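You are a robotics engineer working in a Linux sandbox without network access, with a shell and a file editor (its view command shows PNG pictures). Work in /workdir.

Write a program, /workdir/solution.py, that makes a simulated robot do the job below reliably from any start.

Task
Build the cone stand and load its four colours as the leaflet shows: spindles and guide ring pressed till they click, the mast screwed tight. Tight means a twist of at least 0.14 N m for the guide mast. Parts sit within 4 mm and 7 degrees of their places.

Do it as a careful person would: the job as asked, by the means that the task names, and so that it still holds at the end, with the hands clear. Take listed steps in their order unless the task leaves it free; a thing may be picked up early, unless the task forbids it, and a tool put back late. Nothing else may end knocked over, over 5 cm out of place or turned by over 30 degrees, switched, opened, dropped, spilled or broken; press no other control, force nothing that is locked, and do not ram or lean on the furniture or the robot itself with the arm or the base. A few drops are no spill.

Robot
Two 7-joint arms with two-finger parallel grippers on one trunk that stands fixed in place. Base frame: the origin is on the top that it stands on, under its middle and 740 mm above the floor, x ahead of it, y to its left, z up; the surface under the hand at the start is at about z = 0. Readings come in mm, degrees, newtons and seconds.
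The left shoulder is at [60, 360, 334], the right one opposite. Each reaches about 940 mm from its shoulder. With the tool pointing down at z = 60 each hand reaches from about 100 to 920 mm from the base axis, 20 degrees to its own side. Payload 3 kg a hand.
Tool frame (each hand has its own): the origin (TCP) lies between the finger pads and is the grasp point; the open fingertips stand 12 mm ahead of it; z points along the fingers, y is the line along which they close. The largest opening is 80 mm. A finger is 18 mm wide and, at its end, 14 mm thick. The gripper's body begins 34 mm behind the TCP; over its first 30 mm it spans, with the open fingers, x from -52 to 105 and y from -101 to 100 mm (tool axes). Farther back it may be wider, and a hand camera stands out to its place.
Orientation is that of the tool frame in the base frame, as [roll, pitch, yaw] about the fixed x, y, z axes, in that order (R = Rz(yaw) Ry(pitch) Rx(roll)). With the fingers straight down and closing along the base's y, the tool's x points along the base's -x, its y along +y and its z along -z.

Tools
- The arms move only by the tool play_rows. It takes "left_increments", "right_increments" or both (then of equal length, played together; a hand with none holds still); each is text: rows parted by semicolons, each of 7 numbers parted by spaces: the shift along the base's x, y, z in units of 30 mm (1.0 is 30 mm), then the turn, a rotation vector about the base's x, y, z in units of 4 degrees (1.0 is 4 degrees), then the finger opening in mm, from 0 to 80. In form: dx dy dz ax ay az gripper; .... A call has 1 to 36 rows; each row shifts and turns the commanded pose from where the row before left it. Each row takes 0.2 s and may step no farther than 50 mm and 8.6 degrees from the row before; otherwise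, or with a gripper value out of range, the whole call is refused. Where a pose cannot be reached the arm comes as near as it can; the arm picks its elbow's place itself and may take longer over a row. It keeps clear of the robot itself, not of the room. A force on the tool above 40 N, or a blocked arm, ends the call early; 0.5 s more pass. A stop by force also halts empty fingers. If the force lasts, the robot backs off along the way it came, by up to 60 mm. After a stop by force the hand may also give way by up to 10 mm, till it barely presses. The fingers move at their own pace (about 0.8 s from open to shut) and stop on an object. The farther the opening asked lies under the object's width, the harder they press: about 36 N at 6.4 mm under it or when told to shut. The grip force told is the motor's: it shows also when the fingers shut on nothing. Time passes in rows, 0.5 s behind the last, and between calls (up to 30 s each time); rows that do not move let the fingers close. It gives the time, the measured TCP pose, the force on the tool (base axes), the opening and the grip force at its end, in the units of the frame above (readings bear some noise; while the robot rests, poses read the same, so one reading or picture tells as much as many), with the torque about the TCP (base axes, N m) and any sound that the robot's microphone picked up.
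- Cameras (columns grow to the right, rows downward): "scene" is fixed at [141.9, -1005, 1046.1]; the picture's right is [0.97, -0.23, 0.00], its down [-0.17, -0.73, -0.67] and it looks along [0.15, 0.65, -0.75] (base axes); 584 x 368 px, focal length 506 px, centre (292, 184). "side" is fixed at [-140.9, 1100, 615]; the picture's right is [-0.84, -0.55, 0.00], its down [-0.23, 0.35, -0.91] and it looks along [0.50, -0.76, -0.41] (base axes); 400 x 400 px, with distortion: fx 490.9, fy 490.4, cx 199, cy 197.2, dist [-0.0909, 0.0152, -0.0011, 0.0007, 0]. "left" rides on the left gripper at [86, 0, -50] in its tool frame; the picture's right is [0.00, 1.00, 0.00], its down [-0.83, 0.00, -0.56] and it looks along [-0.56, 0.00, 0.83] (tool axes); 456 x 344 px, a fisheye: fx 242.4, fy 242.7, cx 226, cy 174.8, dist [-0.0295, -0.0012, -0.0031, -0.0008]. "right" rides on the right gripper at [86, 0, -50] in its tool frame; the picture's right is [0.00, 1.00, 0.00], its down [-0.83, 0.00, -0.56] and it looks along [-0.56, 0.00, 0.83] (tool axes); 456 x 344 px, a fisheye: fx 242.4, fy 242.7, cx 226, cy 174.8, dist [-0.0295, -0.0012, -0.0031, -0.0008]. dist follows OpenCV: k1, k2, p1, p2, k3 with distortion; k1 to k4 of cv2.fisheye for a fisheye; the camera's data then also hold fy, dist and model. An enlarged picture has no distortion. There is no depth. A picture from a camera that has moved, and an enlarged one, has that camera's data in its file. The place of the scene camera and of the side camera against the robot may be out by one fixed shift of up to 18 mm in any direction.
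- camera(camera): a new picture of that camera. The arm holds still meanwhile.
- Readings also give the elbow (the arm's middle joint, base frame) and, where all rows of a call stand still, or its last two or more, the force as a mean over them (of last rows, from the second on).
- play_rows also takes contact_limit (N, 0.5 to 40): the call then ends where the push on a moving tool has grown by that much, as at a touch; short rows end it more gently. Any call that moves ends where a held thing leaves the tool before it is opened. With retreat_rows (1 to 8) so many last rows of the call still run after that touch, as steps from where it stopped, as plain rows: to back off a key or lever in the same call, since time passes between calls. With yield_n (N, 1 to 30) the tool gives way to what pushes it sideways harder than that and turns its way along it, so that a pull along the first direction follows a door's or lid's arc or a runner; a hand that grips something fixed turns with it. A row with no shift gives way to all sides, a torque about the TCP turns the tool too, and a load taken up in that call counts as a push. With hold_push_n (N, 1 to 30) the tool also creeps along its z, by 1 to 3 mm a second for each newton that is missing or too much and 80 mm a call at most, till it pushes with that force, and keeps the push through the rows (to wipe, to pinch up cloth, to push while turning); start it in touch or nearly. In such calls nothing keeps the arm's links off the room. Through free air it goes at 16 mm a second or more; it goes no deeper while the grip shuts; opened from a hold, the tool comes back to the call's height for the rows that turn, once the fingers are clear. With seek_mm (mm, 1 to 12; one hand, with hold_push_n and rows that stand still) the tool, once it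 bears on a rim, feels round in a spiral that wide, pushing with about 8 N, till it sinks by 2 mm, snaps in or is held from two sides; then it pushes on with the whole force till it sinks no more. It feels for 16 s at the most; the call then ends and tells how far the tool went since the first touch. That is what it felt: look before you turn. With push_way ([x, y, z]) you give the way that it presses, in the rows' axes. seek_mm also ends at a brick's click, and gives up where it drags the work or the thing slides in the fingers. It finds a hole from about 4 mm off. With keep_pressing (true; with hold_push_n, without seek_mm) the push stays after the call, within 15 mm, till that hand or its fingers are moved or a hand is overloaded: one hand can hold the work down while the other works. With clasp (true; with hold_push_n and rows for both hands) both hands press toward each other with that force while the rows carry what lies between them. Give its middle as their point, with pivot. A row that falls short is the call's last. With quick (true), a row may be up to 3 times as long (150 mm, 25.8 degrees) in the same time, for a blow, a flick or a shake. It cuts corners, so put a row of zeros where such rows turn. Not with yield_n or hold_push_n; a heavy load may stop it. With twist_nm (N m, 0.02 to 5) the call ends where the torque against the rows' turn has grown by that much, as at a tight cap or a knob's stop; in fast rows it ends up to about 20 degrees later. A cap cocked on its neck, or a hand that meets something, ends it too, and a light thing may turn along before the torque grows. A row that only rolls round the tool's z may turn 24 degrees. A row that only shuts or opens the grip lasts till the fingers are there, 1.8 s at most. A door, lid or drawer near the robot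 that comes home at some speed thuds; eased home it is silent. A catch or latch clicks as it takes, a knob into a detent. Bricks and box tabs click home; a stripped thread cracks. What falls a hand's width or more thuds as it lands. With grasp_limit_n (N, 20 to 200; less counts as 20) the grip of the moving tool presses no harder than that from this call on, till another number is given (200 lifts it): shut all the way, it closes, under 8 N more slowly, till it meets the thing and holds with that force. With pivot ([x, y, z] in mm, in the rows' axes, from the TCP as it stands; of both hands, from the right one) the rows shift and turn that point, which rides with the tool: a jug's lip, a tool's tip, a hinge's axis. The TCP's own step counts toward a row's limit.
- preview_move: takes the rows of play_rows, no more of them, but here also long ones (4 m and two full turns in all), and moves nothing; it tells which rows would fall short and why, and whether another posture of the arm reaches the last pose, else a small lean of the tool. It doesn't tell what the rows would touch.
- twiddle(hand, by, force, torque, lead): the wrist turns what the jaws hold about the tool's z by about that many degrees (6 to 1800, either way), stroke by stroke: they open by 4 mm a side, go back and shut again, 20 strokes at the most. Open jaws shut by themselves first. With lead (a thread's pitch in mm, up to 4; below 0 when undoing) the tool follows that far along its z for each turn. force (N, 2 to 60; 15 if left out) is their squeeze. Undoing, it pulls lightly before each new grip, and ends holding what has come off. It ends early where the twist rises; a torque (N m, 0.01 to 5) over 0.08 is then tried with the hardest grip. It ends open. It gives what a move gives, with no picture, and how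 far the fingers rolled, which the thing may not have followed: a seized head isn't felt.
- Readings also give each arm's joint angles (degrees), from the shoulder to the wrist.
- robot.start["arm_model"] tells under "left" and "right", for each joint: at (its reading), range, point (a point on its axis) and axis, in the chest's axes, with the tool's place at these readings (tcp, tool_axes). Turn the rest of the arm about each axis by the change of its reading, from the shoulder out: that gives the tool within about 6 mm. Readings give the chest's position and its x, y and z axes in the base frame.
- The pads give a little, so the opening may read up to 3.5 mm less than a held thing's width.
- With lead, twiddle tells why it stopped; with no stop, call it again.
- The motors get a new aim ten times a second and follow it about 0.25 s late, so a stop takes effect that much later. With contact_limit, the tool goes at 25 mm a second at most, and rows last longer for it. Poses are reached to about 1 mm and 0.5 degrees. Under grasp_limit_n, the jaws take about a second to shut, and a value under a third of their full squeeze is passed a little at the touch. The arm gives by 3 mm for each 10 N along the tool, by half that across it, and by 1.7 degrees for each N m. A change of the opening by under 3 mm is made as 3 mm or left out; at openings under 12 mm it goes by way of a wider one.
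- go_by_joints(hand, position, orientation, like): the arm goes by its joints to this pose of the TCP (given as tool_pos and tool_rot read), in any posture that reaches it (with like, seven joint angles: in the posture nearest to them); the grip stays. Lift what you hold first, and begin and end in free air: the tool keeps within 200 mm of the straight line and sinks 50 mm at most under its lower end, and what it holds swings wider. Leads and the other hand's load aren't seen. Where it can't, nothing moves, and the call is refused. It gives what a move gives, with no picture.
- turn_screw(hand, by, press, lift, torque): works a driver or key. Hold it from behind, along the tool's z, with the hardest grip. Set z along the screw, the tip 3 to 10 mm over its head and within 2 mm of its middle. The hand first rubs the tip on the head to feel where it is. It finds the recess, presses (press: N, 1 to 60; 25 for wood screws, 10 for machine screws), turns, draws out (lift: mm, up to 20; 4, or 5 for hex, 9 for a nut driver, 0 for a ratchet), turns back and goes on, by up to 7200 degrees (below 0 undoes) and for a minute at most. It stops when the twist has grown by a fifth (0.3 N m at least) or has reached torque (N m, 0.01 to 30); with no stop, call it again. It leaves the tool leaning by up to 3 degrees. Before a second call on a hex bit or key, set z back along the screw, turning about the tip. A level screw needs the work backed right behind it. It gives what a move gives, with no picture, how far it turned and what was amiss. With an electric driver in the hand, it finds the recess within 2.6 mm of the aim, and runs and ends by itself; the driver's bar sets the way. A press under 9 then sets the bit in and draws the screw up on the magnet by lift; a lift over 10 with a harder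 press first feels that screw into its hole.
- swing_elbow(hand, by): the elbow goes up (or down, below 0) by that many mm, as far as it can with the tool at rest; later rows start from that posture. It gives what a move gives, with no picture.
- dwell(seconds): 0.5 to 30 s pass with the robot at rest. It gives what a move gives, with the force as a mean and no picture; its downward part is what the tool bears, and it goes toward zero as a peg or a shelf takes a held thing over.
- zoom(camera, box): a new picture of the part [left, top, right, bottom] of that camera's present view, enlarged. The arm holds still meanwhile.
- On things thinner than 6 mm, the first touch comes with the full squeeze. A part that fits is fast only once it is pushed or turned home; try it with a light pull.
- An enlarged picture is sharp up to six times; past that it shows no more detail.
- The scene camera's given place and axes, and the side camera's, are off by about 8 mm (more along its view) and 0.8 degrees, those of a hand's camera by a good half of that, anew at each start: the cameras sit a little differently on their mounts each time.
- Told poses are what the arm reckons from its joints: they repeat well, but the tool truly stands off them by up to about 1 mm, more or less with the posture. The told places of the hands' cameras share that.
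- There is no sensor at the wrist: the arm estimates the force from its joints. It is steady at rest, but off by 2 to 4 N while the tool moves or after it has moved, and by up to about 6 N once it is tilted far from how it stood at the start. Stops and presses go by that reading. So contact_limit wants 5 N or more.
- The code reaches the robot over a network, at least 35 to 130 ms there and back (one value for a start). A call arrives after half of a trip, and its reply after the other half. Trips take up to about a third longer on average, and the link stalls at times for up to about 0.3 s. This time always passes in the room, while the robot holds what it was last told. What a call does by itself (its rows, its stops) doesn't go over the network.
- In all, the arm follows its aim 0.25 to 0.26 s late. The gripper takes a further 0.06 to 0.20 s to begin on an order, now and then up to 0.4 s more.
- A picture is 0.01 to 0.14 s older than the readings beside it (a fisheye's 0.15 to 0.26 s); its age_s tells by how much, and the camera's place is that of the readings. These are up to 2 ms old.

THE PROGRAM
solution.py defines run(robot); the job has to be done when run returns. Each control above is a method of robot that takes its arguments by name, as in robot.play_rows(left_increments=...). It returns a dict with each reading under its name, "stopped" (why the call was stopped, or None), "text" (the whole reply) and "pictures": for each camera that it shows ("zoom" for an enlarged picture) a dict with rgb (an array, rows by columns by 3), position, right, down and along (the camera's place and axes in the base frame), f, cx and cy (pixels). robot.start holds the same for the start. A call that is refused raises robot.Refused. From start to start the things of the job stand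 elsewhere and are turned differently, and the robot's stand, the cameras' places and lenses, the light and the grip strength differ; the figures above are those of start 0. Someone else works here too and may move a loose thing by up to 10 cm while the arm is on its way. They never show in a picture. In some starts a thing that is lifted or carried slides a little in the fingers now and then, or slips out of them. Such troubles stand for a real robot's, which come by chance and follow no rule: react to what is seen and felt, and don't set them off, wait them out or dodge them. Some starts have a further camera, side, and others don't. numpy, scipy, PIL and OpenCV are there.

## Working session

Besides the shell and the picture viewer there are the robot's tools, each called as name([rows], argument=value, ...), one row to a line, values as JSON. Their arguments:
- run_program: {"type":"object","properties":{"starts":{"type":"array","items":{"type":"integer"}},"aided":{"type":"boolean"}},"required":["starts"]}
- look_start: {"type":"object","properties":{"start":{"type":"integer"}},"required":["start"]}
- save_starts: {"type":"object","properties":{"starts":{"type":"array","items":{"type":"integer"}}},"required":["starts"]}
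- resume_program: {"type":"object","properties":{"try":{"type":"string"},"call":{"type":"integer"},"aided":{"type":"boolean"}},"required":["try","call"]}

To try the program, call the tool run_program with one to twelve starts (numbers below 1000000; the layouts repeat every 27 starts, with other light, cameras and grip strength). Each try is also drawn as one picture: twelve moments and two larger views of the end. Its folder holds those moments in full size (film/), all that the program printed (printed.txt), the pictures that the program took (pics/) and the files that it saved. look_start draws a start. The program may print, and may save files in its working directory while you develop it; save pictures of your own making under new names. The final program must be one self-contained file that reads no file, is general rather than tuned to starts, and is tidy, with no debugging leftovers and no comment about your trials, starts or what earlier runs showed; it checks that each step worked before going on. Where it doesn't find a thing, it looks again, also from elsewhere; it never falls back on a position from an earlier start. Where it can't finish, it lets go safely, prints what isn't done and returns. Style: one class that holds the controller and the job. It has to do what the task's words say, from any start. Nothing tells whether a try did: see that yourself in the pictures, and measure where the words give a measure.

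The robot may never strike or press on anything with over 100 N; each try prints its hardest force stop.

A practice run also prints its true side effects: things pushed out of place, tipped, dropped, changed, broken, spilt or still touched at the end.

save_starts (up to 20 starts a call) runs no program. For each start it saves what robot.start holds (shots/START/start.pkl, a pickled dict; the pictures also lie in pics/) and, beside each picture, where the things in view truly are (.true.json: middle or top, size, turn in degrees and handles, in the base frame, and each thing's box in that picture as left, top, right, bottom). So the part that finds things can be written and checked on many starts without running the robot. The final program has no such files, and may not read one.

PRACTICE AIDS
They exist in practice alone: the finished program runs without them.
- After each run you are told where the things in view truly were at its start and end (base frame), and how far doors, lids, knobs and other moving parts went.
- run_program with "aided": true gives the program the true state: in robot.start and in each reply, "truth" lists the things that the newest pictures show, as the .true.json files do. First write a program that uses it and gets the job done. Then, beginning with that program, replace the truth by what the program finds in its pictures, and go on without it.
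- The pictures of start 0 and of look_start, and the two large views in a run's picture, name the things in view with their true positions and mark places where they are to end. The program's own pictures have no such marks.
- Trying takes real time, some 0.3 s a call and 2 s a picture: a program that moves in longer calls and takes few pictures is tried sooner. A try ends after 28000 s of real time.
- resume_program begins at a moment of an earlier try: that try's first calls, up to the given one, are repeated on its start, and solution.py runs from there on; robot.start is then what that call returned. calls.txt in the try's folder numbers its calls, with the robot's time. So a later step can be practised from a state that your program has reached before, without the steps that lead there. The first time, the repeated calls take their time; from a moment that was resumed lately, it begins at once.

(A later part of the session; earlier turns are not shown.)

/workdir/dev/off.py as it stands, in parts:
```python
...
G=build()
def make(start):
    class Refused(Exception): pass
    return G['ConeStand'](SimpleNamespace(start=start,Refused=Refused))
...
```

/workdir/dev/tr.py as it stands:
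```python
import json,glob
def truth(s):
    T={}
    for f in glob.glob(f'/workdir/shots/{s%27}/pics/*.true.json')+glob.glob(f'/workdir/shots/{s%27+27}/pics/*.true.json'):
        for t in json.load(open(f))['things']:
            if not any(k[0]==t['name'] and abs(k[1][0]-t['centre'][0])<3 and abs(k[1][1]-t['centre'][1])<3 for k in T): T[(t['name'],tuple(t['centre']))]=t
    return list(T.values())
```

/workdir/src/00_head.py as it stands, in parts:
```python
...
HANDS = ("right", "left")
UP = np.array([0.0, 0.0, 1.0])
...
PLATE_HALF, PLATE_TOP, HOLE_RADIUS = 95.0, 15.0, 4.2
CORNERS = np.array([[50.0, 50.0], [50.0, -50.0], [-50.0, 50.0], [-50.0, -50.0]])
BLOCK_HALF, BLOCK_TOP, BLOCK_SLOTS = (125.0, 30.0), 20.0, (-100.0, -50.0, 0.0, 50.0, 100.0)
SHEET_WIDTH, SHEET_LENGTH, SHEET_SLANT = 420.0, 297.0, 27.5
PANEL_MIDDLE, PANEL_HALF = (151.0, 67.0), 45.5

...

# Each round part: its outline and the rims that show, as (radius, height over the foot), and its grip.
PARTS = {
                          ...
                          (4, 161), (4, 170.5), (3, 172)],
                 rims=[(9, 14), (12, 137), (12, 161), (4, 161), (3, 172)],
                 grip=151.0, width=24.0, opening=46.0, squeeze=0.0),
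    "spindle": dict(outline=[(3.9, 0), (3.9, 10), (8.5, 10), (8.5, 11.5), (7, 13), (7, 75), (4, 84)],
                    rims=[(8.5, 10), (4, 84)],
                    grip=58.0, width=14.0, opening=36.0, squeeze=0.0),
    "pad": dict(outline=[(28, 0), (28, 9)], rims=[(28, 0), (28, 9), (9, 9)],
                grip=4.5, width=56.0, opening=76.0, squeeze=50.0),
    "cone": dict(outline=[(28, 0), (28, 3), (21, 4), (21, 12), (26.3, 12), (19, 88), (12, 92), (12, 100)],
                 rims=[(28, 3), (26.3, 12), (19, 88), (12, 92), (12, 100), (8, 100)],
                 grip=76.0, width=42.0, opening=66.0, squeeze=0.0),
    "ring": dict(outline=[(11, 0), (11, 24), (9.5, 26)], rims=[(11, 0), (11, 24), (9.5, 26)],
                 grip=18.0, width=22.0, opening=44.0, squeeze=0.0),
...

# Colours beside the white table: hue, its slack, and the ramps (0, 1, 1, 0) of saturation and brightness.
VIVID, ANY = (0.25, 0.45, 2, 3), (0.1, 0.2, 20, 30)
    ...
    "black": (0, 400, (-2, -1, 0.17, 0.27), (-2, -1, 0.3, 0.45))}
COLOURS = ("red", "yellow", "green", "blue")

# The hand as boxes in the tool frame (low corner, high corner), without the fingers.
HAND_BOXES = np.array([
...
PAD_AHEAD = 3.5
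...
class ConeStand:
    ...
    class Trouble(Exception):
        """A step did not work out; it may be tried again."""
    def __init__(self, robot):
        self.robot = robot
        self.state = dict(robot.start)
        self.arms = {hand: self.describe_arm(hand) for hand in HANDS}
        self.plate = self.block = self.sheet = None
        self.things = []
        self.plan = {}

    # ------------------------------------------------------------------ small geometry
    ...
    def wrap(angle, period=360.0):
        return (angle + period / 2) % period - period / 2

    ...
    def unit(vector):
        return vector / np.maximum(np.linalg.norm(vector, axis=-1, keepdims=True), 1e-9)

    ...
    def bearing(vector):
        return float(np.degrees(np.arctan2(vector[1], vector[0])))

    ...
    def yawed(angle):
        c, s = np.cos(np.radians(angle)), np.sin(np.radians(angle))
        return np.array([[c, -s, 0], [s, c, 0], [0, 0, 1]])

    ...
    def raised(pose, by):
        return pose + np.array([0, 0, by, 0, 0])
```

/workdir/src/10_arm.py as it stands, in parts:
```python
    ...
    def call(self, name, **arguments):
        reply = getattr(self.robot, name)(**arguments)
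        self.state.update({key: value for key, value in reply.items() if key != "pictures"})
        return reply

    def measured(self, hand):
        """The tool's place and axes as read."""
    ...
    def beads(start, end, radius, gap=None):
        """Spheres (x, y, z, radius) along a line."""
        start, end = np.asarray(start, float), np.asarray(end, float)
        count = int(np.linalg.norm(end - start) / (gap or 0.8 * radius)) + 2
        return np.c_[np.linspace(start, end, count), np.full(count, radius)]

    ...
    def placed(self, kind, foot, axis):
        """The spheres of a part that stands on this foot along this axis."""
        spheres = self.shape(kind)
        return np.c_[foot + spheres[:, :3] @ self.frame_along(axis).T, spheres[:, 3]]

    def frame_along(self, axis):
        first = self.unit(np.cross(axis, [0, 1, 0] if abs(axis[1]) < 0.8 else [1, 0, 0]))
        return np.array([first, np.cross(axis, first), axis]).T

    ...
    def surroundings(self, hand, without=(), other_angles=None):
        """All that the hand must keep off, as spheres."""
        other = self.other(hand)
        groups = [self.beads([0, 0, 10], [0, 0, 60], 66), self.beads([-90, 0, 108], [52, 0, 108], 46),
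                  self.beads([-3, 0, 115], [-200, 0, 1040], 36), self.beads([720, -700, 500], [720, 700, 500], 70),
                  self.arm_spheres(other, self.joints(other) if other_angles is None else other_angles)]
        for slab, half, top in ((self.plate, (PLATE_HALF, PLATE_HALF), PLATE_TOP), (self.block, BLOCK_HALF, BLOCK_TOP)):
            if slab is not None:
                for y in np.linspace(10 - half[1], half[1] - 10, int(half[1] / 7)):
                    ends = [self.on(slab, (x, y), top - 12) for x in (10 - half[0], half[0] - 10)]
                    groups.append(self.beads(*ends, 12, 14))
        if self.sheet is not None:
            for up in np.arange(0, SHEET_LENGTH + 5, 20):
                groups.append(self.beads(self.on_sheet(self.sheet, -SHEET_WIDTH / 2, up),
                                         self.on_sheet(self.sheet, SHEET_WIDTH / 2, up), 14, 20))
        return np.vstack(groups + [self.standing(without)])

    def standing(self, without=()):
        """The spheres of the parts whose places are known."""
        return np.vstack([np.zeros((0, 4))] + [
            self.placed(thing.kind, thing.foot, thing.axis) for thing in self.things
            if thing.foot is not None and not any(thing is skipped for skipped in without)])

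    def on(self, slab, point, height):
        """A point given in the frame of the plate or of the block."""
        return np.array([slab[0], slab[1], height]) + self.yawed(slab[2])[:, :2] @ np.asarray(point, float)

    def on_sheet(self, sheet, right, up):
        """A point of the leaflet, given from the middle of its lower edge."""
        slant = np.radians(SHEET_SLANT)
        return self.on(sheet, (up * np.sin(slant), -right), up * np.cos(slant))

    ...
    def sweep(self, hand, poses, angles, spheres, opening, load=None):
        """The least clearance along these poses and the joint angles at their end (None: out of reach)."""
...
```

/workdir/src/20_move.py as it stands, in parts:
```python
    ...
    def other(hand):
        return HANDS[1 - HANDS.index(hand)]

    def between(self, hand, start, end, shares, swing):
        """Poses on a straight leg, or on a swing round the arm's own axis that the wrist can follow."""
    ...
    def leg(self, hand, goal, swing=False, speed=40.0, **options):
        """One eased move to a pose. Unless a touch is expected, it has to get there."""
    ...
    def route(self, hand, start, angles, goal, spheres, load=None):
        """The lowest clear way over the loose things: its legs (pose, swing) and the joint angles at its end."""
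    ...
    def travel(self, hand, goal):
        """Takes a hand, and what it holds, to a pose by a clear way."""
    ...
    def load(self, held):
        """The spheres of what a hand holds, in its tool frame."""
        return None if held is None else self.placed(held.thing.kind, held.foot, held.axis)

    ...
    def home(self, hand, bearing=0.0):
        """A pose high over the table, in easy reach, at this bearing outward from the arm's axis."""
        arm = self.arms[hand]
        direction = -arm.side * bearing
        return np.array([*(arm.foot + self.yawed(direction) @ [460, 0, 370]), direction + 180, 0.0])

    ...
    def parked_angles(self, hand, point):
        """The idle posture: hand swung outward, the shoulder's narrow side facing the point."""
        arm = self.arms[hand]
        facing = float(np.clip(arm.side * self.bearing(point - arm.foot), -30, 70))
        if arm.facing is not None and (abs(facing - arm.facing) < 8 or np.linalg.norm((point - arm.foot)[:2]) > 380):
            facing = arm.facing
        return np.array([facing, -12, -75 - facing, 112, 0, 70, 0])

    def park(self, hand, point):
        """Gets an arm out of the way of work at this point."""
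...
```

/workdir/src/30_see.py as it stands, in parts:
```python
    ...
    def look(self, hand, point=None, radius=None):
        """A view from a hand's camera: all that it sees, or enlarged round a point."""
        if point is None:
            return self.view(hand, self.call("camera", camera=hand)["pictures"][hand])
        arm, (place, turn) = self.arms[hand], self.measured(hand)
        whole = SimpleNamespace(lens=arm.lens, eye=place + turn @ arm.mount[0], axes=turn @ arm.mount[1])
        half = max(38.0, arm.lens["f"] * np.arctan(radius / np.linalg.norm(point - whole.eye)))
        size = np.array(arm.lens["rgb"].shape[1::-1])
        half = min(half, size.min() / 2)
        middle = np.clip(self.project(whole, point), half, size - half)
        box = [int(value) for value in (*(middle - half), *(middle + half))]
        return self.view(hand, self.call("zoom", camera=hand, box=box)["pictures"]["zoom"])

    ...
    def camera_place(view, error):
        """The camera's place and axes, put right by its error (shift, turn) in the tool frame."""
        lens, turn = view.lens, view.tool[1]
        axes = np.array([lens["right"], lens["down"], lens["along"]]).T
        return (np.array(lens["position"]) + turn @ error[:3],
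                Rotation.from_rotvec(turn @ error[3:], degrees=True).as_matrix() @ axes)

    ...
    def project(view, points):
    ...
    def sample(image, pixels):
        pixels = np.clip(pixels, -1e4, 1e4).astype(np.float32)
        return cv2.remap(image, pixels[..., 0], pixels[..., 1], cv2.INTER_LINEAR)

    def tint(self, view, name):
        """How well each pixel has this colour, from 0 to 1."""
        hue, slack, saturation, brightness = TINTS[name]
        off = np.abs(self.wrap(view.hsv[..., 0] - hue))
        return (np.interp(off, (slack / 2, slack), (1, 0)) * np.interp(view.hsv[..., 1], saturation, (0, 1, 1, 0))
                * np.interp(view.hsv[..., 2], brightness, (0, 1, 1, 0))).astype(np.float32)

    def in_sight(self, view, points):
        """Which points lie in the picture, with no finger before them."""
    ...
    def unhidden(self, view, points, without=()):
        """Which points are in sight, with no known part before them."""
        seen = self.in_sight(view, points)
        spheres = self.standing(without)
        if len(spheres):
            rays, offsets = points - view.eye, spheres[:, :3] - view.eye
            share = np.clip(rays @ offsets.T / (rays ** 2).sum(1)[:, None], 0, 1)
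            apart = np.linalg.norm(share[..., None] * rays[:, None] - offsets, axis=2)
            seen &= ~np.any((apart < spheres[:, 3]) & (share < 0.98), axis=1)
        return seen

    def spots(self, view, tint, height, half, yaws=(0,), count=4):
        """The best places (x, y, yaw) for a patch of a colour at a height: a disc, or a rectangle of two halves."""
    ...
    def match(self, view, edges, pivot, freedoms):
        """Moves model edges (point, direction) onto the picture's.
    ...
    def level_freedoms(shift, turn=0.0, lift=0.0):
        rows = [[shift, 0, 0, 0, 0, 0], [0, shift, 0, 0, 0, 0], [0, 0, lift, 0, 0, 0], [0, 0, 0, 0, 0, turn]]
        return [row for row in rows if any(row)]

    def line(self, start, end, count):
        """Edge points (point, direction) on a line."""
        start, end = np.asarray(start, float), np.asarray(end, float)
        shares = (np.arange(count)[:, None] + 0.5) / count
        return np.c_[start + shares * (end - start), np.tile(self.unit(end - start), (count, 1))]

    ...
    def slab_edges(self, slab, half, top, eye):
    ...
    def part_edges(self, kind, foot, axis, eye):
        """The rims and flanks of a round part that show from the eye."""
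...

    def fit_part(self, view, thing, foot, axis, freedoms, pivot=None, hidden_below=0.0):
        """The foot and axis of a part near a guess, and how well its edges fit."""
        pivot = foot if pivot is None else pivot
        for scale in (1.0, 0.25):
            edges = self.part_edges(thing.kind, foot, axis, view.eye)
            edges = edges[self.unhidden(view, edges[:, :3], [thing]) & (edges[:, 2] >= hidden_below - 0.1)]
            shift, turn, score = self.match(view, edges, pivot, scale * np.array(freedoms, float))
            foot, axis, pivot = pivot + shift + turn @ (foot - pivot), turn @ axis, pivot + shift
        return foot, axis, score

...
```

```bash
cd /workdir; python - <<'E'
s=open('src/00_head.py').read()
a=s.index('# Each round part'); b=s.index('# Colours beside')
s=s[:a]+'''# Each round part: its outline and the rims that show, as (radius, height over the foot); the height and width
# of its grip, the fingers' opening round it and on it; the heights at which its foot meets its seat and is home.
PARTS = {
    "mast": dict(outline=[(3.9, 0), (3.9, 11), (9, 11), (9, 14), (5, 14), (5, 137), (12, 137), (12, 161),
                          (4, 161), (4, 170.5), (3, 172)],
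                 rims=[(9, 14), (12, 137), (12, 161), (4, 161), (3, 172)],
                 grip=148.0, width=24.0, opening=46.0, squeeze=0.0, entry=15.0, home=4.0),
    "spindle": dict(outline=[(3.9, 0), (3.9, 10), (8.5, 10), (8.5, 11.5), (7, 13), (7, 75), (4, 84)],
                    rims=[(8.5, 10), (4, 84)],
                    grip=56.0, width=14.0, opening=36.0, squeeze=0.0, entry=15.0, home=5.0),
    "pad": dict(outline=[(28, 0), (28, 9)], rims=[(28, 0), (28, 9), (9, 9)],
                grip=4.5, width=56.0, opening=74.0, squeeze=50.0, entry=89.0, home=15.0),
    "cone": dict(outline=[(28, 0), (28, 3), (21, 4), (21, 12), (26.3, 12), (19, 88), (12, 92), (12, 100)],
                 rims=[(28, 3), (26.3, 12), (19, 88), (12, 92), (12, 100), (8, 100)],
                 grip=76.0, width=42.0, opening=64.0, squeeze=0.0, entry=89.0, home=24.0),
    "ring": dict(outline=[(11, 0), (11, 24), (9.5, 26)], rims=[(11, 0), (11, 24), (9.5, 26), (67.6, 3), (71, 3)],
                 grip=17.0, width=22.0, opening=44.0, squeeze=0.0, entry=176.0, home=165.0),
}
RING_RADIUS, EYE_CIRCLE, EYE_TOP = 69.0, 65.0, 6.5
PIN_IN_BLOCK = {"mast": 9.0, "spindle": 10.0}
PAD_RELEASE = 60.0
MAST_TWIST, MAST_PITCH = 0.3, 1.25

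'''+s[b:]
s=s.replace("PANEL_MIDDLE, PANEL_HALF = (151.0, 67.0), 45.5","PANEL_MIDDLE, PANEL_HALF, PANEL_SCALE = np.array([151.0, 67.0]), 45.5, 0.48")
s=s.replace('''        self.things = []
        self.plan = {}
''','''        self.things = ([self.new_thing("mast", "guide mast", "black")]
                       + [self.new_thing("spindle", "spindle", "black") for _ in CORNERS]
                       + [self.new_thing("pad", "felt pad", "felt") for _ in CORNERS]
                       + [self.new_thing("cone", colour + " cone", colour) for colour in COLOURS]
                       + [self.new_thing("ring", "guide ring", "orange")])
        self.plan = None
        self.settled = True

    @staticmethod
    def new_thing(kind, name, tint):
        """A part: where it is (foot, axis, a spoke's way), its slot in the block or its seat on the plate."""
        return SimpleNamespace(kind=kind, name=name, tint=tint, foot=None, axis=UP, spoke=np.array([1.0, 0, 0]),
                               slot=None, seat=None, done=False, failed=[])
''')
open('src/00_head.py','w').write(s)
s=open('src/10_arm.py').read()
s=s.replace('''        return reply

    def measured''','''        self.settled = name in ("camera", "zoom", "dwell")
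        return reply

    def measured''')
open('src/10_arm.py','w').write(s)
s=open('src/30_see.py').read()
s=s.replace('''        if point is None:
            return self.view''','''        if not self.settled:
            self.call("dwell", seconds=0.7)
        if point is None:
            return self.view''')
s=s.replace('''        spheres = self.standing(without)
        if len(spheres):
            rays, offsets = points - view.eye, spheres[:, :3] - view.eye
            share = np.clip(rays @ offsets.T / (rays ** 2).sum(1)[:, None], 0, 1)
            apart = np.linalg.norm(share[..., None] * rays[:, None] - offsets, axis=2)
            seen &= ~np.any((apart < spheres[:, 3]) & (share < 0.98), axis=1)
        return seen
''','''        spheres, held = [self.standing(without)], self.arms[view.hand].held
        if held is not None and not any(held.thing is skipped for skipped in without):
            spheres.append(self.placed(held.thing.kind, *self.carried(held, *view.tool)))
        if self.sheet is not None:
            spheres.append(self.sheet_spheres())
        spheres = np.vstack(spheres)
        rays, offsets = points - view.eye, spheres[:, :3] - view.eye
        share = np.clip(rays @ offsets.T / (rays ** 2).sum(1)[:, None], 0, 1)
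        apart = np.linalg.norm(share[..., None] * rays[:, None] - offsets, axis=2)
        return seen & ~np.any((apart < spheres[:, 3]) & (share < 0.98), axis=1)
''')
a=s.index('    def fit_part')
s=s[:a]+'''    def fit_part(self, view, thing, foot, axis, freedoms, pivot=None, sunk_below=-np.inf):
        """The foot and axis of a part near a guess, and how well its edges fit."""
        pivot = foot if pivot is None else pivot
        for scale in (1.0, 0.25):
            edges = self.part_edges(thing.kind, foot, axis, view.eye)
            edges = edges[edges[:, 2] >= sunk_below - 0.5]
            seen = self.unhidden(view, edges[:, :3], [thing])
            shift, turn, score = self.match(view, edges[seen], pivot, scale * np.array(freedoms, float))
            foot, axis, pivot = pivot + shift + turn @ (foot - pivot), turn @ axis, pivot + shift
        return foot, axis, score * min(1.0, seen.mean() / 0.4)

    def fit_slab(self, view, slab, edges, shift, turn):
        """The place (x, y, yaw) of a slab near a guess, and how well its edges fit."""
        seen = self.unhidden(view, edges[:, :3])
        moved, turned, score = self.match(view, edges[seen], self.on(slab, (0, 0), 0), self.level_freedoms(shift, turn))
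        return slab + [*moved[:2], self.bearing(turned[:, 0])], score * min(1.0, seen.mean() / 0.25)

    def tint_at(self, view, name, points):
        """The mean of a colour over those of the points that are in sight."""
        values = self.sample(self.tint(view, name), self.project(view, points)[None])[0]
        seen = self.in_sight(view, points)
        return float(values[seen].mean()) if seen.any() else 0.0
'''
open('src/30_see.py','w').write(s)
s=open('src/10_arm.py').read()
s=s.replace('''            for up in np.arange(0, SHEET_LENGTH + 5, 20):
                groups.append(self.beads(self.on_sheet(self.sheet, -SHEET_WIDTH / 2, up),
                                         self.on_sheet(self.sheet, SHEET_WIDTH / 2, up), 14, 20))
        return np.vstack(groups + [self.standing(without)])
''','''            groups.append(self.sheet_spheres())
        return np.vstack(groups + [self.standing(without)])

    def sheet_spheres(self):
        return np.vstack([self.beads(self.on_sheet(self.sheet, -SHEET_WIDTH / 2, up),
                                     self.on_sheet(self.sheet, SHEET_WIDTH / 2, up), 14, 20)
                          for up in np.arange(0, SHEET_LENGTH + 5, 20)])
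''')
open('src/10_arm.py','w').write(s)
E
cat > src/40_find.py <<'E'

    # ------------------------------------------------------------------ finding things

    def plate_edges(self, slab, eye):
        holes = [self.circle(self.on(slab, hole, PLATE_TOP), HOLE_RADIUS, 14) for hole in HOLES
                 if not any(thing.seat is not None and np.all(thing.seat == hole) for thing in self.things)]
        return np.vstack([self.slab_edges(slab, (PLATE_HALF, PLATE_HALF), PLATE_TOP, eye), *holes])

    def fit_plate(self, view, slab, shift=14.0, turn=6.0):
        return self.fit_slab(view, slab, self.plate_edges(slab, view.eye), shift, turn)

    def set_plate(self, slab):
        self.plate = slab
        for thing in self.things:
            if thing.seat is not None:
                thing.foot = self.on(slab, thing.seat, thing.foot[2])

    def set_block(self, slab):
        self.block = slab
        for thing in self.things:
            if thing.slot is not None:
                thing.foot = self.on(slab, (thing.slot, 0), PIN_IN_BLOCK[thing.kind])

    def find_plate(self, views):
        """Looks for the plate all over the table; its yellow label tells the front."""
        label = [(-87, y) for y in range(-32, 33, 4)]
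        best = (GOOD_FIT, None)
        for view in views:
            for spot in self.spots(view, "teal", PLATE_TOP, (PLATE_HALF, PLATE_HALF), range(0, 90, 10), 2):
                slab, score = self.fit_plate(view, spot, 25, 12)
                turned = [np.array([*slab[:2], self.wrap(slab[2] + turn)]) for turn in (0, 90, 180, 270)]
                yellow = [self.tint_at(view, "yellow", np.array([self.on(one, point, PLATE_TOP) for point in label]))
                          for one in turned]
                if max(yellow) > 0.15 and sorted(yellow)[2] < max(yellow) / 2:
                    best = max(best, (score, turned[int(np.argmax(yellow))]), key=lambda entry: entry[0])
        if best[1] is not None:
            self.set_plate(best[1])
        return best[1] is not None

    def find_block(self, views):
        best = (GOOD_FIT, None)
        for view in views:
            for spot in self.spots(view, "brown", BLOCK_TOP, BLOCK_HALF, range(0, 180, 6), 1):
                slab, score = self.fit_slab(view, spot, self.slab_edges(spot, BLOCK_HALF, BLOCK_TOP, view.eye), 18, 6)
                best = max(best, (score, slab), key=lambda entry: entry[0])
        if best[1] is not None:
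            before = 0.0 if self.block is None else self.block[2]
            self.set_block(np.array([*best[1][:2], before + self.wrap(best[1][2] - before, 180)]))
        return best[1] is not None

    def sort_pins(self, views):
        """Tells which slot of the block holds the mast; the spindles stand in the others."""
        mast, *spindles = [thing for thing in self.things if thing.kind in PIN_IN_BLOCK]
        scores = [sum(self.fit_part(view, mast, self.on(self.block, (slot, 0), PIN_IN_BLOCK["mast"]), UP,
                                    self.level_freedoms(8), sunk_below=110)[2] for view in views)
                  for slot in BLOCK_SLOTS]
        mast.slot = BLOCK_SLOTS[int(np.argmax(scores))]
        others = sorted((slot for slot in BLOCK_SLOTS if slot != mast.slot), key=lambda slot: abs(slot - mast.slot))
        for spindle, slot in zip(spindles, others):
            spindle.slot = slot
        self.set_block(self.block)

    def fit_panel(self, view, sheet, shift, turn):
        """The leaflet's place from the dark square of its view from above."""
        corners = PANEL_MIDDLE + PANEL_HALF * np.array([[1, 1], [-1, 1], [-1, -1], [1, -1], [1, 1]])
        points = [self.on_sheet(sheet, *corner) for corner in corners]
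        edges = np.vstack([self.line(start, end, 20) for start, end in zip(points, points[1:])])
        pivot, seen = self.on_sheet(sheet, *PANEL_MIDDLE), self.in_sight(view, edges[:, :3])
        moved, turned, score = self.match(view, edges[seen], pivot, self.level_freedoms(shift, turn))
        origin = pivot + moved + turned @ (self.on_sheet(sheet, 0, 0) - pivot)
        return np.array([*origin[:2], sheet[2] + self.bearing(turned[:, 0])]), score * min(1.0, seen.mean() / 0.7)

    def read_panel(self, view, sheet):
        """The colour at each corner of the plate as the panel shows it, or None if it is not clear."""
        ring = np.vstack([self.circle(np.zeros(3), radius, 16)[:, :2] for radius in (6.5, 8, 9.5)])
        shares = np.array([[self.tint_at(view, colour, np.array([
            self.on_sheet(sheet, *point) for point in PANEL_MIDDLE + PANEL_SCALE * np.array([-y, x]) + ring]))
            for colour in COLOURS] for x, y in CORNERS])
        order = shares.argmax(1)
        clear = len(set(order)) == len(COLOURS) and np.all(shares.max(1) > 0.04 + 2 * np.sort(shares, axis=1)[:, -2])
        front = np.array([self.on_sheet(sheet, *(PANEL_MIDDLE + [x, 3.5 - PANEL_HALF])) for x in range(-14, 15, 2)])
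        return [COLOURS[index] for index in order] if clear and self.tint_at(view, "yellow", front) > 0.1 else None

    def read_leaflet(self, view):
        """Finds the leaflet in a view that the hand still has, and reads the cones' places off it."""
        middle = self.on_sheet(np.zeros(3), *PANEL_MIDDLE)
        guesses = []
        for spot in self.spots(view, "teal", middle[2], (PANEL_HALF, PANEL_HALF), range(-40, 41, 10), 5):
            if self.plate is None or np.linalg.norm((spot - self.plate)[:2]) > 130:
                origin = spot[:2] - (self.yawed(spot[2]) @ middle)[:2]
                guesses.append(self.fit_panel(view, np.array([*origin, spot[2]]), 16, 25))
        for sheet, score in sorted(guesses, key=lambda guess: -guess[1])[:2]:
            if score > GOOD_FIT:
                close = self.look(view.hand, self.on_sheet(sheet, *PANEL_MIDDLE), 75)
                sheet, score = self.fit_panel(close, sheet, 6, 8)
                plan = self.read_panel(close, sheet) if score > GOOD_FIT else None
                if plan:
                    self.sheet, self.plan = sheet, plan
                    return

    def skin(self, kind, foot, axis, eye):
        """Points on the coloured part of a thing, on the side toward the eye."""
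        frame = self.frame_along(axis)
        toward = self.unit(((eye - foot) @ frame) * [1, 1, 0])
        points = []
        for radius, height in PARTS[kind]["skin"]:
            circle = self.circle(height * UP, radius, 16)[:, :3]
            points.append(circle[circle @ toward > 0.3 * radius])
        return foot + np.vstack(points) @ frame.T

    def recognise(self, view, thing, foot, axis, freedoms, **options):
        """Fits a part near a guess; the score counts only if the colour is right as well."""
        foot, axis, score = self.fit_part(view, thing, foot, axis, freedoms, **options)
        coloured = self.tint_at(view, thing.tint, self.skin(thing.kind, foot, axis, view.eye))
        return foot, axis, score * min(1.0, coloured / 0.3)

    def sightings(self, view, thing):
        """The places (score, foot, axis) where a part like this one stands on the table."""
        height, radius, reach = {"pad": (9, 27, 12), "cone": (55, 24, 25), "ring": (20, 12, 12)}[thing.kind]
        found = []
        for spot in self.spots(view, thing.tint, height, radius, count=8 if thing.kind == "pad" else 3):
            foot, axis, score = self.recognise(view, thing, np.array([*spot[:2], 0]), UP, self.level_freedoms(reach))
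            slant = np.linalg.norm((foot - view.eye)[:2]) / view.eye[2]
            if score > SURE_FIT and slant < 1.5:
                found.append((score - 0.1 * slant, foot, axis))
        return found

    def find_loose(self, views, things):
        """Looks for these parts all over the table; those that are not seen keep their places."""
        seen, found = {}, []
        for thing in things:
            if thing.name not in seen:
                seen[thing.name] = sorted((sighting for view in views for sighting in self.sightings(view, thing)),
                                          key=lambda sighting: -sighting[0])
            taken = [other.foot for other in self.things if other.name == thing.name and other.foot is not None
                     and (any(other is one for one in found) or not any(other is one for one in things))]
            for _, foot, axis in seen[thing.name]:
                if all(np.linalg.norm((foot - place)[:2]) > 35 for place in taken):
                    thing.foot, thing.axis, thing.slot, thing.seat = foot, axis, None, None
                    found.append(thing)
                    break
        return found

    def loose(self):
        """The parts that lie on the table, or should."""
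        held = [arm.held.thing for arm in self.arms.values() if arm.held is not None]
        return [thing for thing in self.things if thing.slot is None and thing.seat is None
                and not any(thing is one for one in held)]

    def refresh(self, view):
        """Checks that what lies round the hand is where it was, and finds it anew if not."""
        def near(place, distance):
            return np.linalg.norm((place - view.tool[0])[:2]) < distance

        if near(self.plate, 200):
            slab, score = self.fit_plate(view, self.plate)
            if score < GOOD_FIT:
                self.find_plate([view])
            elif near(self.plate, 110):
                self.set_plate(slab)
        if near(self.block, 170):
            slab, score = self.fit_slab(view, self.block, self.slab_edges(self.block, BLOCK_HALF, BLOCK_TOP, view.eye),
                                        12, 5)
            if score < GOOD_FIT:
                self.find_block([view])
            elif near(self.block, 110):
                self.set_block(slab)
        gone = [thing for thing in self.loose() if thing.foot is not None and near(thing.foot, 170)
                and self.recognise(view, thing, thing.foot, thing.axis, self.level_freedoms(10))[2] < GOOD_FIT]
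        self.find_loose([view], gone)

    # ------------------------------------------------------------------ survey and calibration

    def take_stock(self, views):
        """Takes in whatever of the job is not yet known."""
        if self.plate is None:
            self.find_plate(views)
        if self.block is None and self.find_block(views):
            self.sort_pins(views)
        for view in views:
            if self.plan is None:
                self.read_leaflet(view)
        self.find_loose(views, [thing for thing in self.loose() if thing.foot is None and thing.kind not in PIN_IN_BLOCK])

    def survey(self):
        """Looks over the table with both hands, and from further places while anything is missing."""
        for hand in HANDS:
            x, y = self.pose(hand)[:2]
            self.leg(hand, np.array([min(x, 440), y, 360, 180, 0]))
        for x, aside, z, lean in ((380, 240, 340, 20), (400, 330, 380, 25), (400, 170, 360, 5), (330, 400, 360, 30)):
            for hand in HANDS:
                self.leg(hand, np.array([x, -aside * self.arms[hand].side, z, 180, lean], float), swing=True)
            self.take_stock([self.look(hand) for hand in HANDS])
            if self.plate is not None and self.plan and all(thing.foot is not None for thing in self.things):
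                return
        if self.plate is None or self.block is None or self.plan is None:
            raise self.Trouble("the plate, the block or the leaflet was not found")

    def sight_holes(self, hand, roll, lean):
        """A view of the plate with the wrist so turned, and the pixels of the holes that show in it."""
        arm, middle = self.arms[hand], self.on(self.plate, (0, 0), PLATE_TOP)
        heading = self.bearing(middle - arm.foot) + 180 - arm.side * roll
        spheres = self.surroundings(hand)
        for height in (130, 160, 190, 220, 250):
            pose = np.array([*middle[:2], height, heading, lean])
            if self.sweep(hand, [pose], None, spheres, arm.opening)[0] > 25:
                break
        else:
            return []
        self.travel(hand, pose)
        view = self.look(hand, middle, 105)
        slab, score = self.fit_plate(view, self.plate, 20, 4)
        sighted = []
        for hole in HOLES:
            point = self.on(slab, hole, PLATE_TOP)
            shift, _, score = self.match(view, self.circle(point, HOLE_RADIUS, 24), point, self.level_freedoms(6))
            if score > 0.75 and self.unhidden(view, point[None])[0]:
                sighted.append((view, hole, self.project(view, point + shift)))
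        return sighted

    def calibrate(self, hand):
        """Finds how the hand's camera truly sits, from the plate's holes seen with the wrist turned several ways."""
        def misses(values):
            rows = []
            for view, hole, pixel in sighted:
                view.eye, view.axes = self.camera_place(view, values[:6])
                point = self.on(values[6:], hole, PLATE_TOP)
                rows.append((self.project(view, point) - pixel) * np.linalg.norm(point - view.eye) / view.lens["f"])
            return np.r_[np.ravel(rows), 0.03 * values[:3], 0.3 * values[3:6]]

        self.park(self.other(hand), self.on(self.plate, (0, 0), 0))
        for _ in range(3):
            sighted = []
            for roll, lean in ((0, 25), (70, 0), (-20, -18), (-100, 25), (-170, 0)):
                sighted += self.sight_holes(hand, roll, lean)
            if len(sighted) >= 14:
                fit = least_squares(misses, np.r_[np.zeros(6), self.plate], loss="soft_l1", f_scale=0.4)
                if np.percentile(np.abs(fit.fun), 85) < 0.8:
                    self.arms[hand].camera_error = fit.x[:6]
                    self.set_plate(fit.x[6:])
                    return
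            self.travel(hand, np.array([*self.plate[:2], 300, self.pose(hand)[3], 20]))
            self.find_plate([self.look(hand)])
        raise self.Trouble("the %s camera could not be calibrated" % hand)
E
cat > src/50_plan.py <<'E'

    # ------------------------------------------------------------------ choosing grips and placings

    def grip_pose(self, thing, heading, lean):
        """The pose at which the fingers hold an upright part."""
        pose = np.array([0, 0, 0, heading, lean], float)
        axes = self.axes(pose)
        pose[:3] = thing.foot + PARTS[thing.kind]["grip"] * thing.axis - PAD_AHEAD * axes[:, 2]
        pose[2] = max(pose[2], thing.foot[2] + 1.5 - 12 * axes[2, 2] + 9 * abs(axes[2, 0]))
        return pose

    def hover_pose(self, thing, grip):
        """The pose over a grip from which the part is looked at."""
        top = thing.foot[2] + PARTS[thing.kind]["outline"][-1][1] * max(thing.axis[2], 0)
        return self.raised(grip, max(top + 40, 120) - grip[2])

    @staticmethod
    def holding(thing, place, axes):
        """How a part lies in the tool frame once the fingers have centred it."""
        return SimpleNamespace(thing=thing, foot=(thing.foot - place) @ axes * [1, 0, 1], axis=thing.axis @ axes,
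                               spoke=thing.spoke @ axes)

    @staticmethod
    def carried(held, place, axes):
        """The foot and axis of a held part in the base frame."""
        return place + axes @ held.foot, axes @ held.axis

    def held_pose(self, held, foot, heading):
        """The pose that stands a held part upright on this foot; the ring's spokes go square to the plate."""
        pose = np.array([0, 0, 0, heading, np.degrees(np.arctan2(held.axis[0], -held.axis[2]))])
        if held.thing.kind == "ring":
            pose[3] += self.wrap(self.plate[2] - self.bearing(self.axes(pose) @ held.spoke), 45)
        pose[:3] = foot - self.axes(pose) @ held.foot
        return pose

    def seat_poses(self, held, seat, heading):
        """The pose over a seat and the one at which the part is let go."""
        part = PARTS[held.thing.kind]
        last = self.held_pose(held, self.on(self.plate, seat, part["home"]), heading)
        over = self.raised(last, part["entry"] - part["home"] + 32)
        if held.thing.kind == "pad":
            last[2] = PAD_RELEASE
        return over, last

    def cost(self, hand, over, last, spheres, opening):
        """What speaks against going straight down from one pose to another, and the joint angles at the first."""
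        poses = self.between(hand, over, last, (1, 0.75, 0.4, 0), False)
        gap, angles = self.sweep(hand, poses[:1], None, spheres, opening)
        if gap > 1:
            more, angles = self.sweep(hand, poses[1:], angles, spheres, opening)
            gap = min(gap, more)
        if gap <= 1:
            return np.inf, None
        limits = self.arms[hand].limits
        room = np.minimum(angles - limits[:, 0], limits[:, 1] - angles)
        return (2 * max(0, 15 - gap) + np.maximum(15 - room, 0).sum() + max(0, 55 - angles[3]) / 2
                + abs(angles[6]) / 40), angles

    def placings(self, hand, held, seat, spheres):
        """The ways (cost, heading, pose over the seat) to put a held part on its seat, the best first."""
        ways = []
        for heading in self.plate[2] + np.arange(0, 360, 45 if held.thing.kind == "ring" else 15):
            over, last = self.seat_poses(held, seat, heading)
            cost = self.cost(hand, over, last, spheres, PARTS[held.thing.kind]["opening"])[0]
            if cost < np.inf:
                ways.append((cost + self.grudge(held.thing, hand, over), heading, over))
        return sorted(ways, key=lambda way: way[0])

    def grudge(self, thing, hand, pose):
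        """The added cost of a pose that is like one that has failed with this part."""
        return sum(12.0 + 25 * (abs(self.wrap(pose[3] - old[3])) < 25) for used, old in thing.failed
                   if used == hand and np.linalg.norm((pose - old)[:2]) < 40)

    def choose_grip(self, thing, seat):
        """The hand, heading and lean with which a part can best be taken up and brought to its seat."""
        options, scenes = [], {}
        for hand in HANDS:
            parked = self.parked_angles(self.other(hand), thing.foot)
            scenes[hand] = self.surroundings(hand, [thing], parked)
        for lean in (0,) if thing.kind == "mast" else (0, 12, 22, -12, 32, -22):
            for hand in HANDS:
                base = 0.6 * abs(lean) + 4 * (lean < 0) + 6 * (self.arms[hand].facing is not None)
                if len(options) >= 6 and base > min(option[0] for option in options):
                    continue
                grips = []
                for heading in np.arange(0, 360, 15) + (0 if thing.slot is None else self.block[2]):
                    grip = self.grip_pose(thing, heading, lean)
                    over = self.hover_pose(thing, grip)
                    cost, angles = self.cost(hand, over, grip, scenes[hand], PARTS[thing.kind]["opening"])
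                    if cost < np.inf:
                        grips.append((cost + self.grudge(thing, hand, grip), grip, over, angles))
                grips = sorted(grips, key=lambda entry: entry[0])[:4]
                if grips:
                    held = self.holding(thing, grips[0][1][:3], self.axes(grips[0][1]))
                    for more, _, target in self.placings(hand, held, seat, scenes[hand])[:2]:
                        options += [(base + cost + more, hand, grip, over, angles, held, target)
                                    for cost, grip, over, angles in grips]
        for _, hand, grip, over, angles, held, target in sorted(options, key=lambda option: option[0])[:30]:
            if (self.route(hand, over, angles, self.home(hand), scenes[hand])[0] is not None
                    and self.route(hand, over, angles, target, scenes[hand], self.load(held))[0] is not None):
                return hand, grip[3], grip[4]
        raise self.Trouble("no hand can get at the %s" % thing.name)
E
python - <<'E'
s=open('/workdir/src/00_head.py').read()
s=s.replace('''BLOCK_HALF, BLOCK_TOP,''','''CENTRE = np.zeros(2)
HOLES = np.vstack([CENTRE, CORNERS])
BLOCK_HALF, BLOCK_TOP,''')
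s=s.replace('''COLOURS = ("red", "yellow", "green", "blue")
''','''COLOURS = ("red", "yellow", "green", "blue")
GOOD_FIT, SURE_FIT = 0.5, 0.62
''')
s=s.replace('rims=[(9, 14), (12, 137), (12, 161), (4, 161), (3, 172)],','rims=[(9, 14), (12, 137), (12, 161), (4, 161), (3, 172)], skin=[(12, 143), (12, 155)],')
s=s.replace('rims=[(8.5, 10), (4, 84)],','rims=[(8.5, 10), (4, 84)], skin=[(7, 25), (7, 45), (7, 65)],')
s=s.replace('rims=[(28, 0), (28, 9), (9, 9)],','rims=[(28, 0), (28, 9), (9, 9)], skin=[(14, 9), (23, 9)],')
s=s.replace('''(12, 100), (8, 100)],
''','''(12, 100), (8, 100)],
                 skin=[(24.5, 30), (22.5, 50), (20.5, 72)],
''')
s=s.replace('''(67.6, 3), (71, 3)],
''','''(67.6, 3), (71, 3)],
                 skin=[(11, 20), (6, 26)],
''')
s=s.replace("# Each round part: its outline and the rims that show, as (radius, height over the foot); the height and width\n# of its grip, the fingers' opening round it and on it; the heights at which its foot meets its seat and is home.",
"# Each round part: its outline, the rims that show and circles on its coloured skin, as (radius, height over the\n# foot); the height and width of its grip and the fingers' opening round it and on it; the heights of its foot\n# where it meets its seat and where it is home.")
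open('/workdir/src/00_head.py','w').write(s)
E
cat > dev/t5.py <<'E'
from off import *
from tr import truth
np.set_printoptions(precision=0,suppress=True,linewidth=160)
def setup(s):
    st=pickle.load(open(f'/workdir/shots/{s}/start.pkl','rb')); c=make(st); U=truth(s)
    g=lambda n:[t for t in U if n in t['name']]
    b=g('base')[0]; c.plate=np.array([*b['centre'][:2],b['yaw']+90.])
    if g('leaflet'):
        l=g('leaflet')[0]; a=l['yaw']+90; c.sheet=np.array([*(l['centre'][:2]-96*c.yawed(a)[:2,0]),a])
    pins=g('mast')+g('cone spindle')
    p=pins[0]; a=p['yaw']+90
    if not g('mast'): return None
    c.block=np.array([*(p['centre'][:2]-100*c.yawed(a)[:2,0]),a])
    for th,sl in zip(c.things[:5],(100,50,0,-50,-100)): th.slot=sl
    c.set_block(c.block)
    for th,t in zip(c.things[5:9],g('pad')): th.foot=np.array([*t['centre'][:2],0.])
    for th in c.things[9:]:
        t=g(th.tint+' embroidery' if th.kind=='cone' else 'guide ring')
        if t: th.foot=np.array([*t[0]['centre'][:2],0.])
    return c
if __name__=='__main__':
  for s in map(int,sys.argv[1:]):
    c=setup(s)
    if c is None: continue
    c.arms['left'].facing=0.; out=[]; t0=time.time()
    seats=[G['CENTRE'],*G['CORNERS'],*G['CORNERS'],*G['CORNERS'],G['CENTRE']]
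    for th,seat in zip(c.things,seats):
        if th.foot is None: out.append('?'); continue
        try:
            h,hd,ln=c.choose_grip(th,seat); out.append('%s%s%d'%(th.kind[0],h[0].upper(),ln))
            c.arms[h].facing=None; o=c.other(h); c.arms[o].facing=c.parked_angles(o,th.foot)[0]
        except c.Trouble as e: out.append('FAIL %s %s'%(th.kind,th.foot))
        th.slot=None; th.seat=seat; th.foot=c.on(c.plate,seat,G['PARTS'][th.kind]['home'])
    print(s,' '.join(out),round(time.time()-t0),flush=True)
E
cd dev; (python t5.py $(seq 0 2 26) > /tmp/a.txt 2>&1 &  python t5.py $(seq 1 2 26) > /tmp/b.txt 2>&1; wait); cat /tmp/a.txt /tmp/b.txt
```

```text
0 mR0 sR12 sR12 sR12 sR-12 pR22 pR12 pR0 pL0 cL0 cL0 cL0 cL0 rL-12 13
2 mR0 sR12 sR12 sR12 sR-12 pR22 pR0 pL0 pL12 cL0 cL0 cL0 cL0 rR0 21
4 mR0 sR12 sR-12 sR12 sR-12 pR12 pR12 pR0 pR-22 cR0 cL0 cL0 cL0 rL-12 31
6 mR0 sR12 sR-12 sR12 sR-12 pR12 pR12 pR0 pL0 cL0 cL0 cL0 cL0 rL12 18
8 mR0 sR12 sR12 sR12 sR-12 pR12 pR0 pR0 pL32 cL0 cL0 cL0 cL0 rL0 18
10 mR0 sR12 sR12 sR12 sR-12 pR12 pL32 pL0 pL0 cL0 cL0 cL0 cL0 rL-12 22
12 mR0 sR12 sL22 sR12 sR0 pR-12 pL32 pR0 pL0 cL0 cL0 cL0 cL0 rL-12 13
14 mR0 sR12 sR-12 sR12 sR-12 pR12 pR-12 pR0 pL0 cL0 cL0 cL0 cL0 rR0 9
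16 mR0 sR12 sR-12 sR12 sR-12 pR12 pL32 pL0 pR0 cR0 cL0 cL0 cL0 rL-22 14
18 mR0 sR12 sR12 sR12 sR-12 pR32 pL32 pL0 pR0 cR0 cL0 cL0 cL0 rL-12 11
20 mR0 sR12 sR12 sR12 sR-12 pR22 pR0 pR0 pL12 cL0 cL0 cL0 cL0 rR0 10
22 mR0 sR12 sR-12 sR12 sR-12 pR12 pL32 pL0 pL0 cL0 cL0 cL0 cL0 rR12 12
24 mR0 sR12 sR-12 sR12 sR-12 pR22 pR32 pR0 pL0 cL0 cL0 cL0 cL0 rL0 10
26 mR0 sR12 sR-12 sR12 sR-12 pR32 pR0 pR0 pL32 cL0 cL0 cL0 cL0 rR0 12
1 mR0 sR12 sR12 sR12 sR-12 pR12 pR12 pR0 pL12 cL0 cL0 cL0 cL0 rL0 12
3 mR0 sR12 sR12 sR12 sR-12 pR12 pL32 pL0 pL0 cL0 cL0 cL0 cL0 rL-12 27
5 mR0 sR12 sR-12 sR12 sR-12 pR12 pR22 pL0 pL0 cL0 cL0 cL0 cL0 rL-22 35
7 mR0 sR12 sR-12 sR12 sR-12 pR12 pR22 pL0 pL0 cL0 cL0 cL0 cL0 rL22 18
9 mR0 sR12 sR0 sR12 sR-12 pR12 pL32 pL0 pL0 cL0 cL0 cL0 cL0 rL-22 29
11 mR0 sR12 sR-12 sR12 sR-12 pR32 pR32 pL0 pL0 cL0 cL0 cL0 cL0 rR12 13
13 mR0 sR12 sR12 sR12 sR-12 pR12 pR0 pR0 pL0 cL0 cL0 cL0 cL0 rR12 11
15 mR0 sR12 sR-12 sR12 sR-12 pR22 pR0 pR0 pL12 cL0 cL0 cL0 cL0 rL-12 13
17 mR0 sR12 sR0 sR12 sR-12 pR12 pR0 pR0 pL12 cL0 cL0 cR0 cL0 rR0 15
19 mR0 sR12 sL12 sR12 sR-12 pR12 pR12 pR12 pR-12 cR0 cL0 cL0 cL0 rR0 15
21 mR0 sR12 sR-12 sR12 sR-12 pR12 pR0 pL0 pL32 cL0 cL0 cR0 cL0 rL-22 14
23 mR0 sR12 sR-12 sR12 sR0 pR-22 pL32 pR0 pL0 cL0 cL0 cL0 cL0 rL12 10
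25 mR0 sR12 sR-12 sR12 sR-12 pR32 pR12 pL0 pL0 cL0 cL0 cL0 cL0 rL-12 11
```

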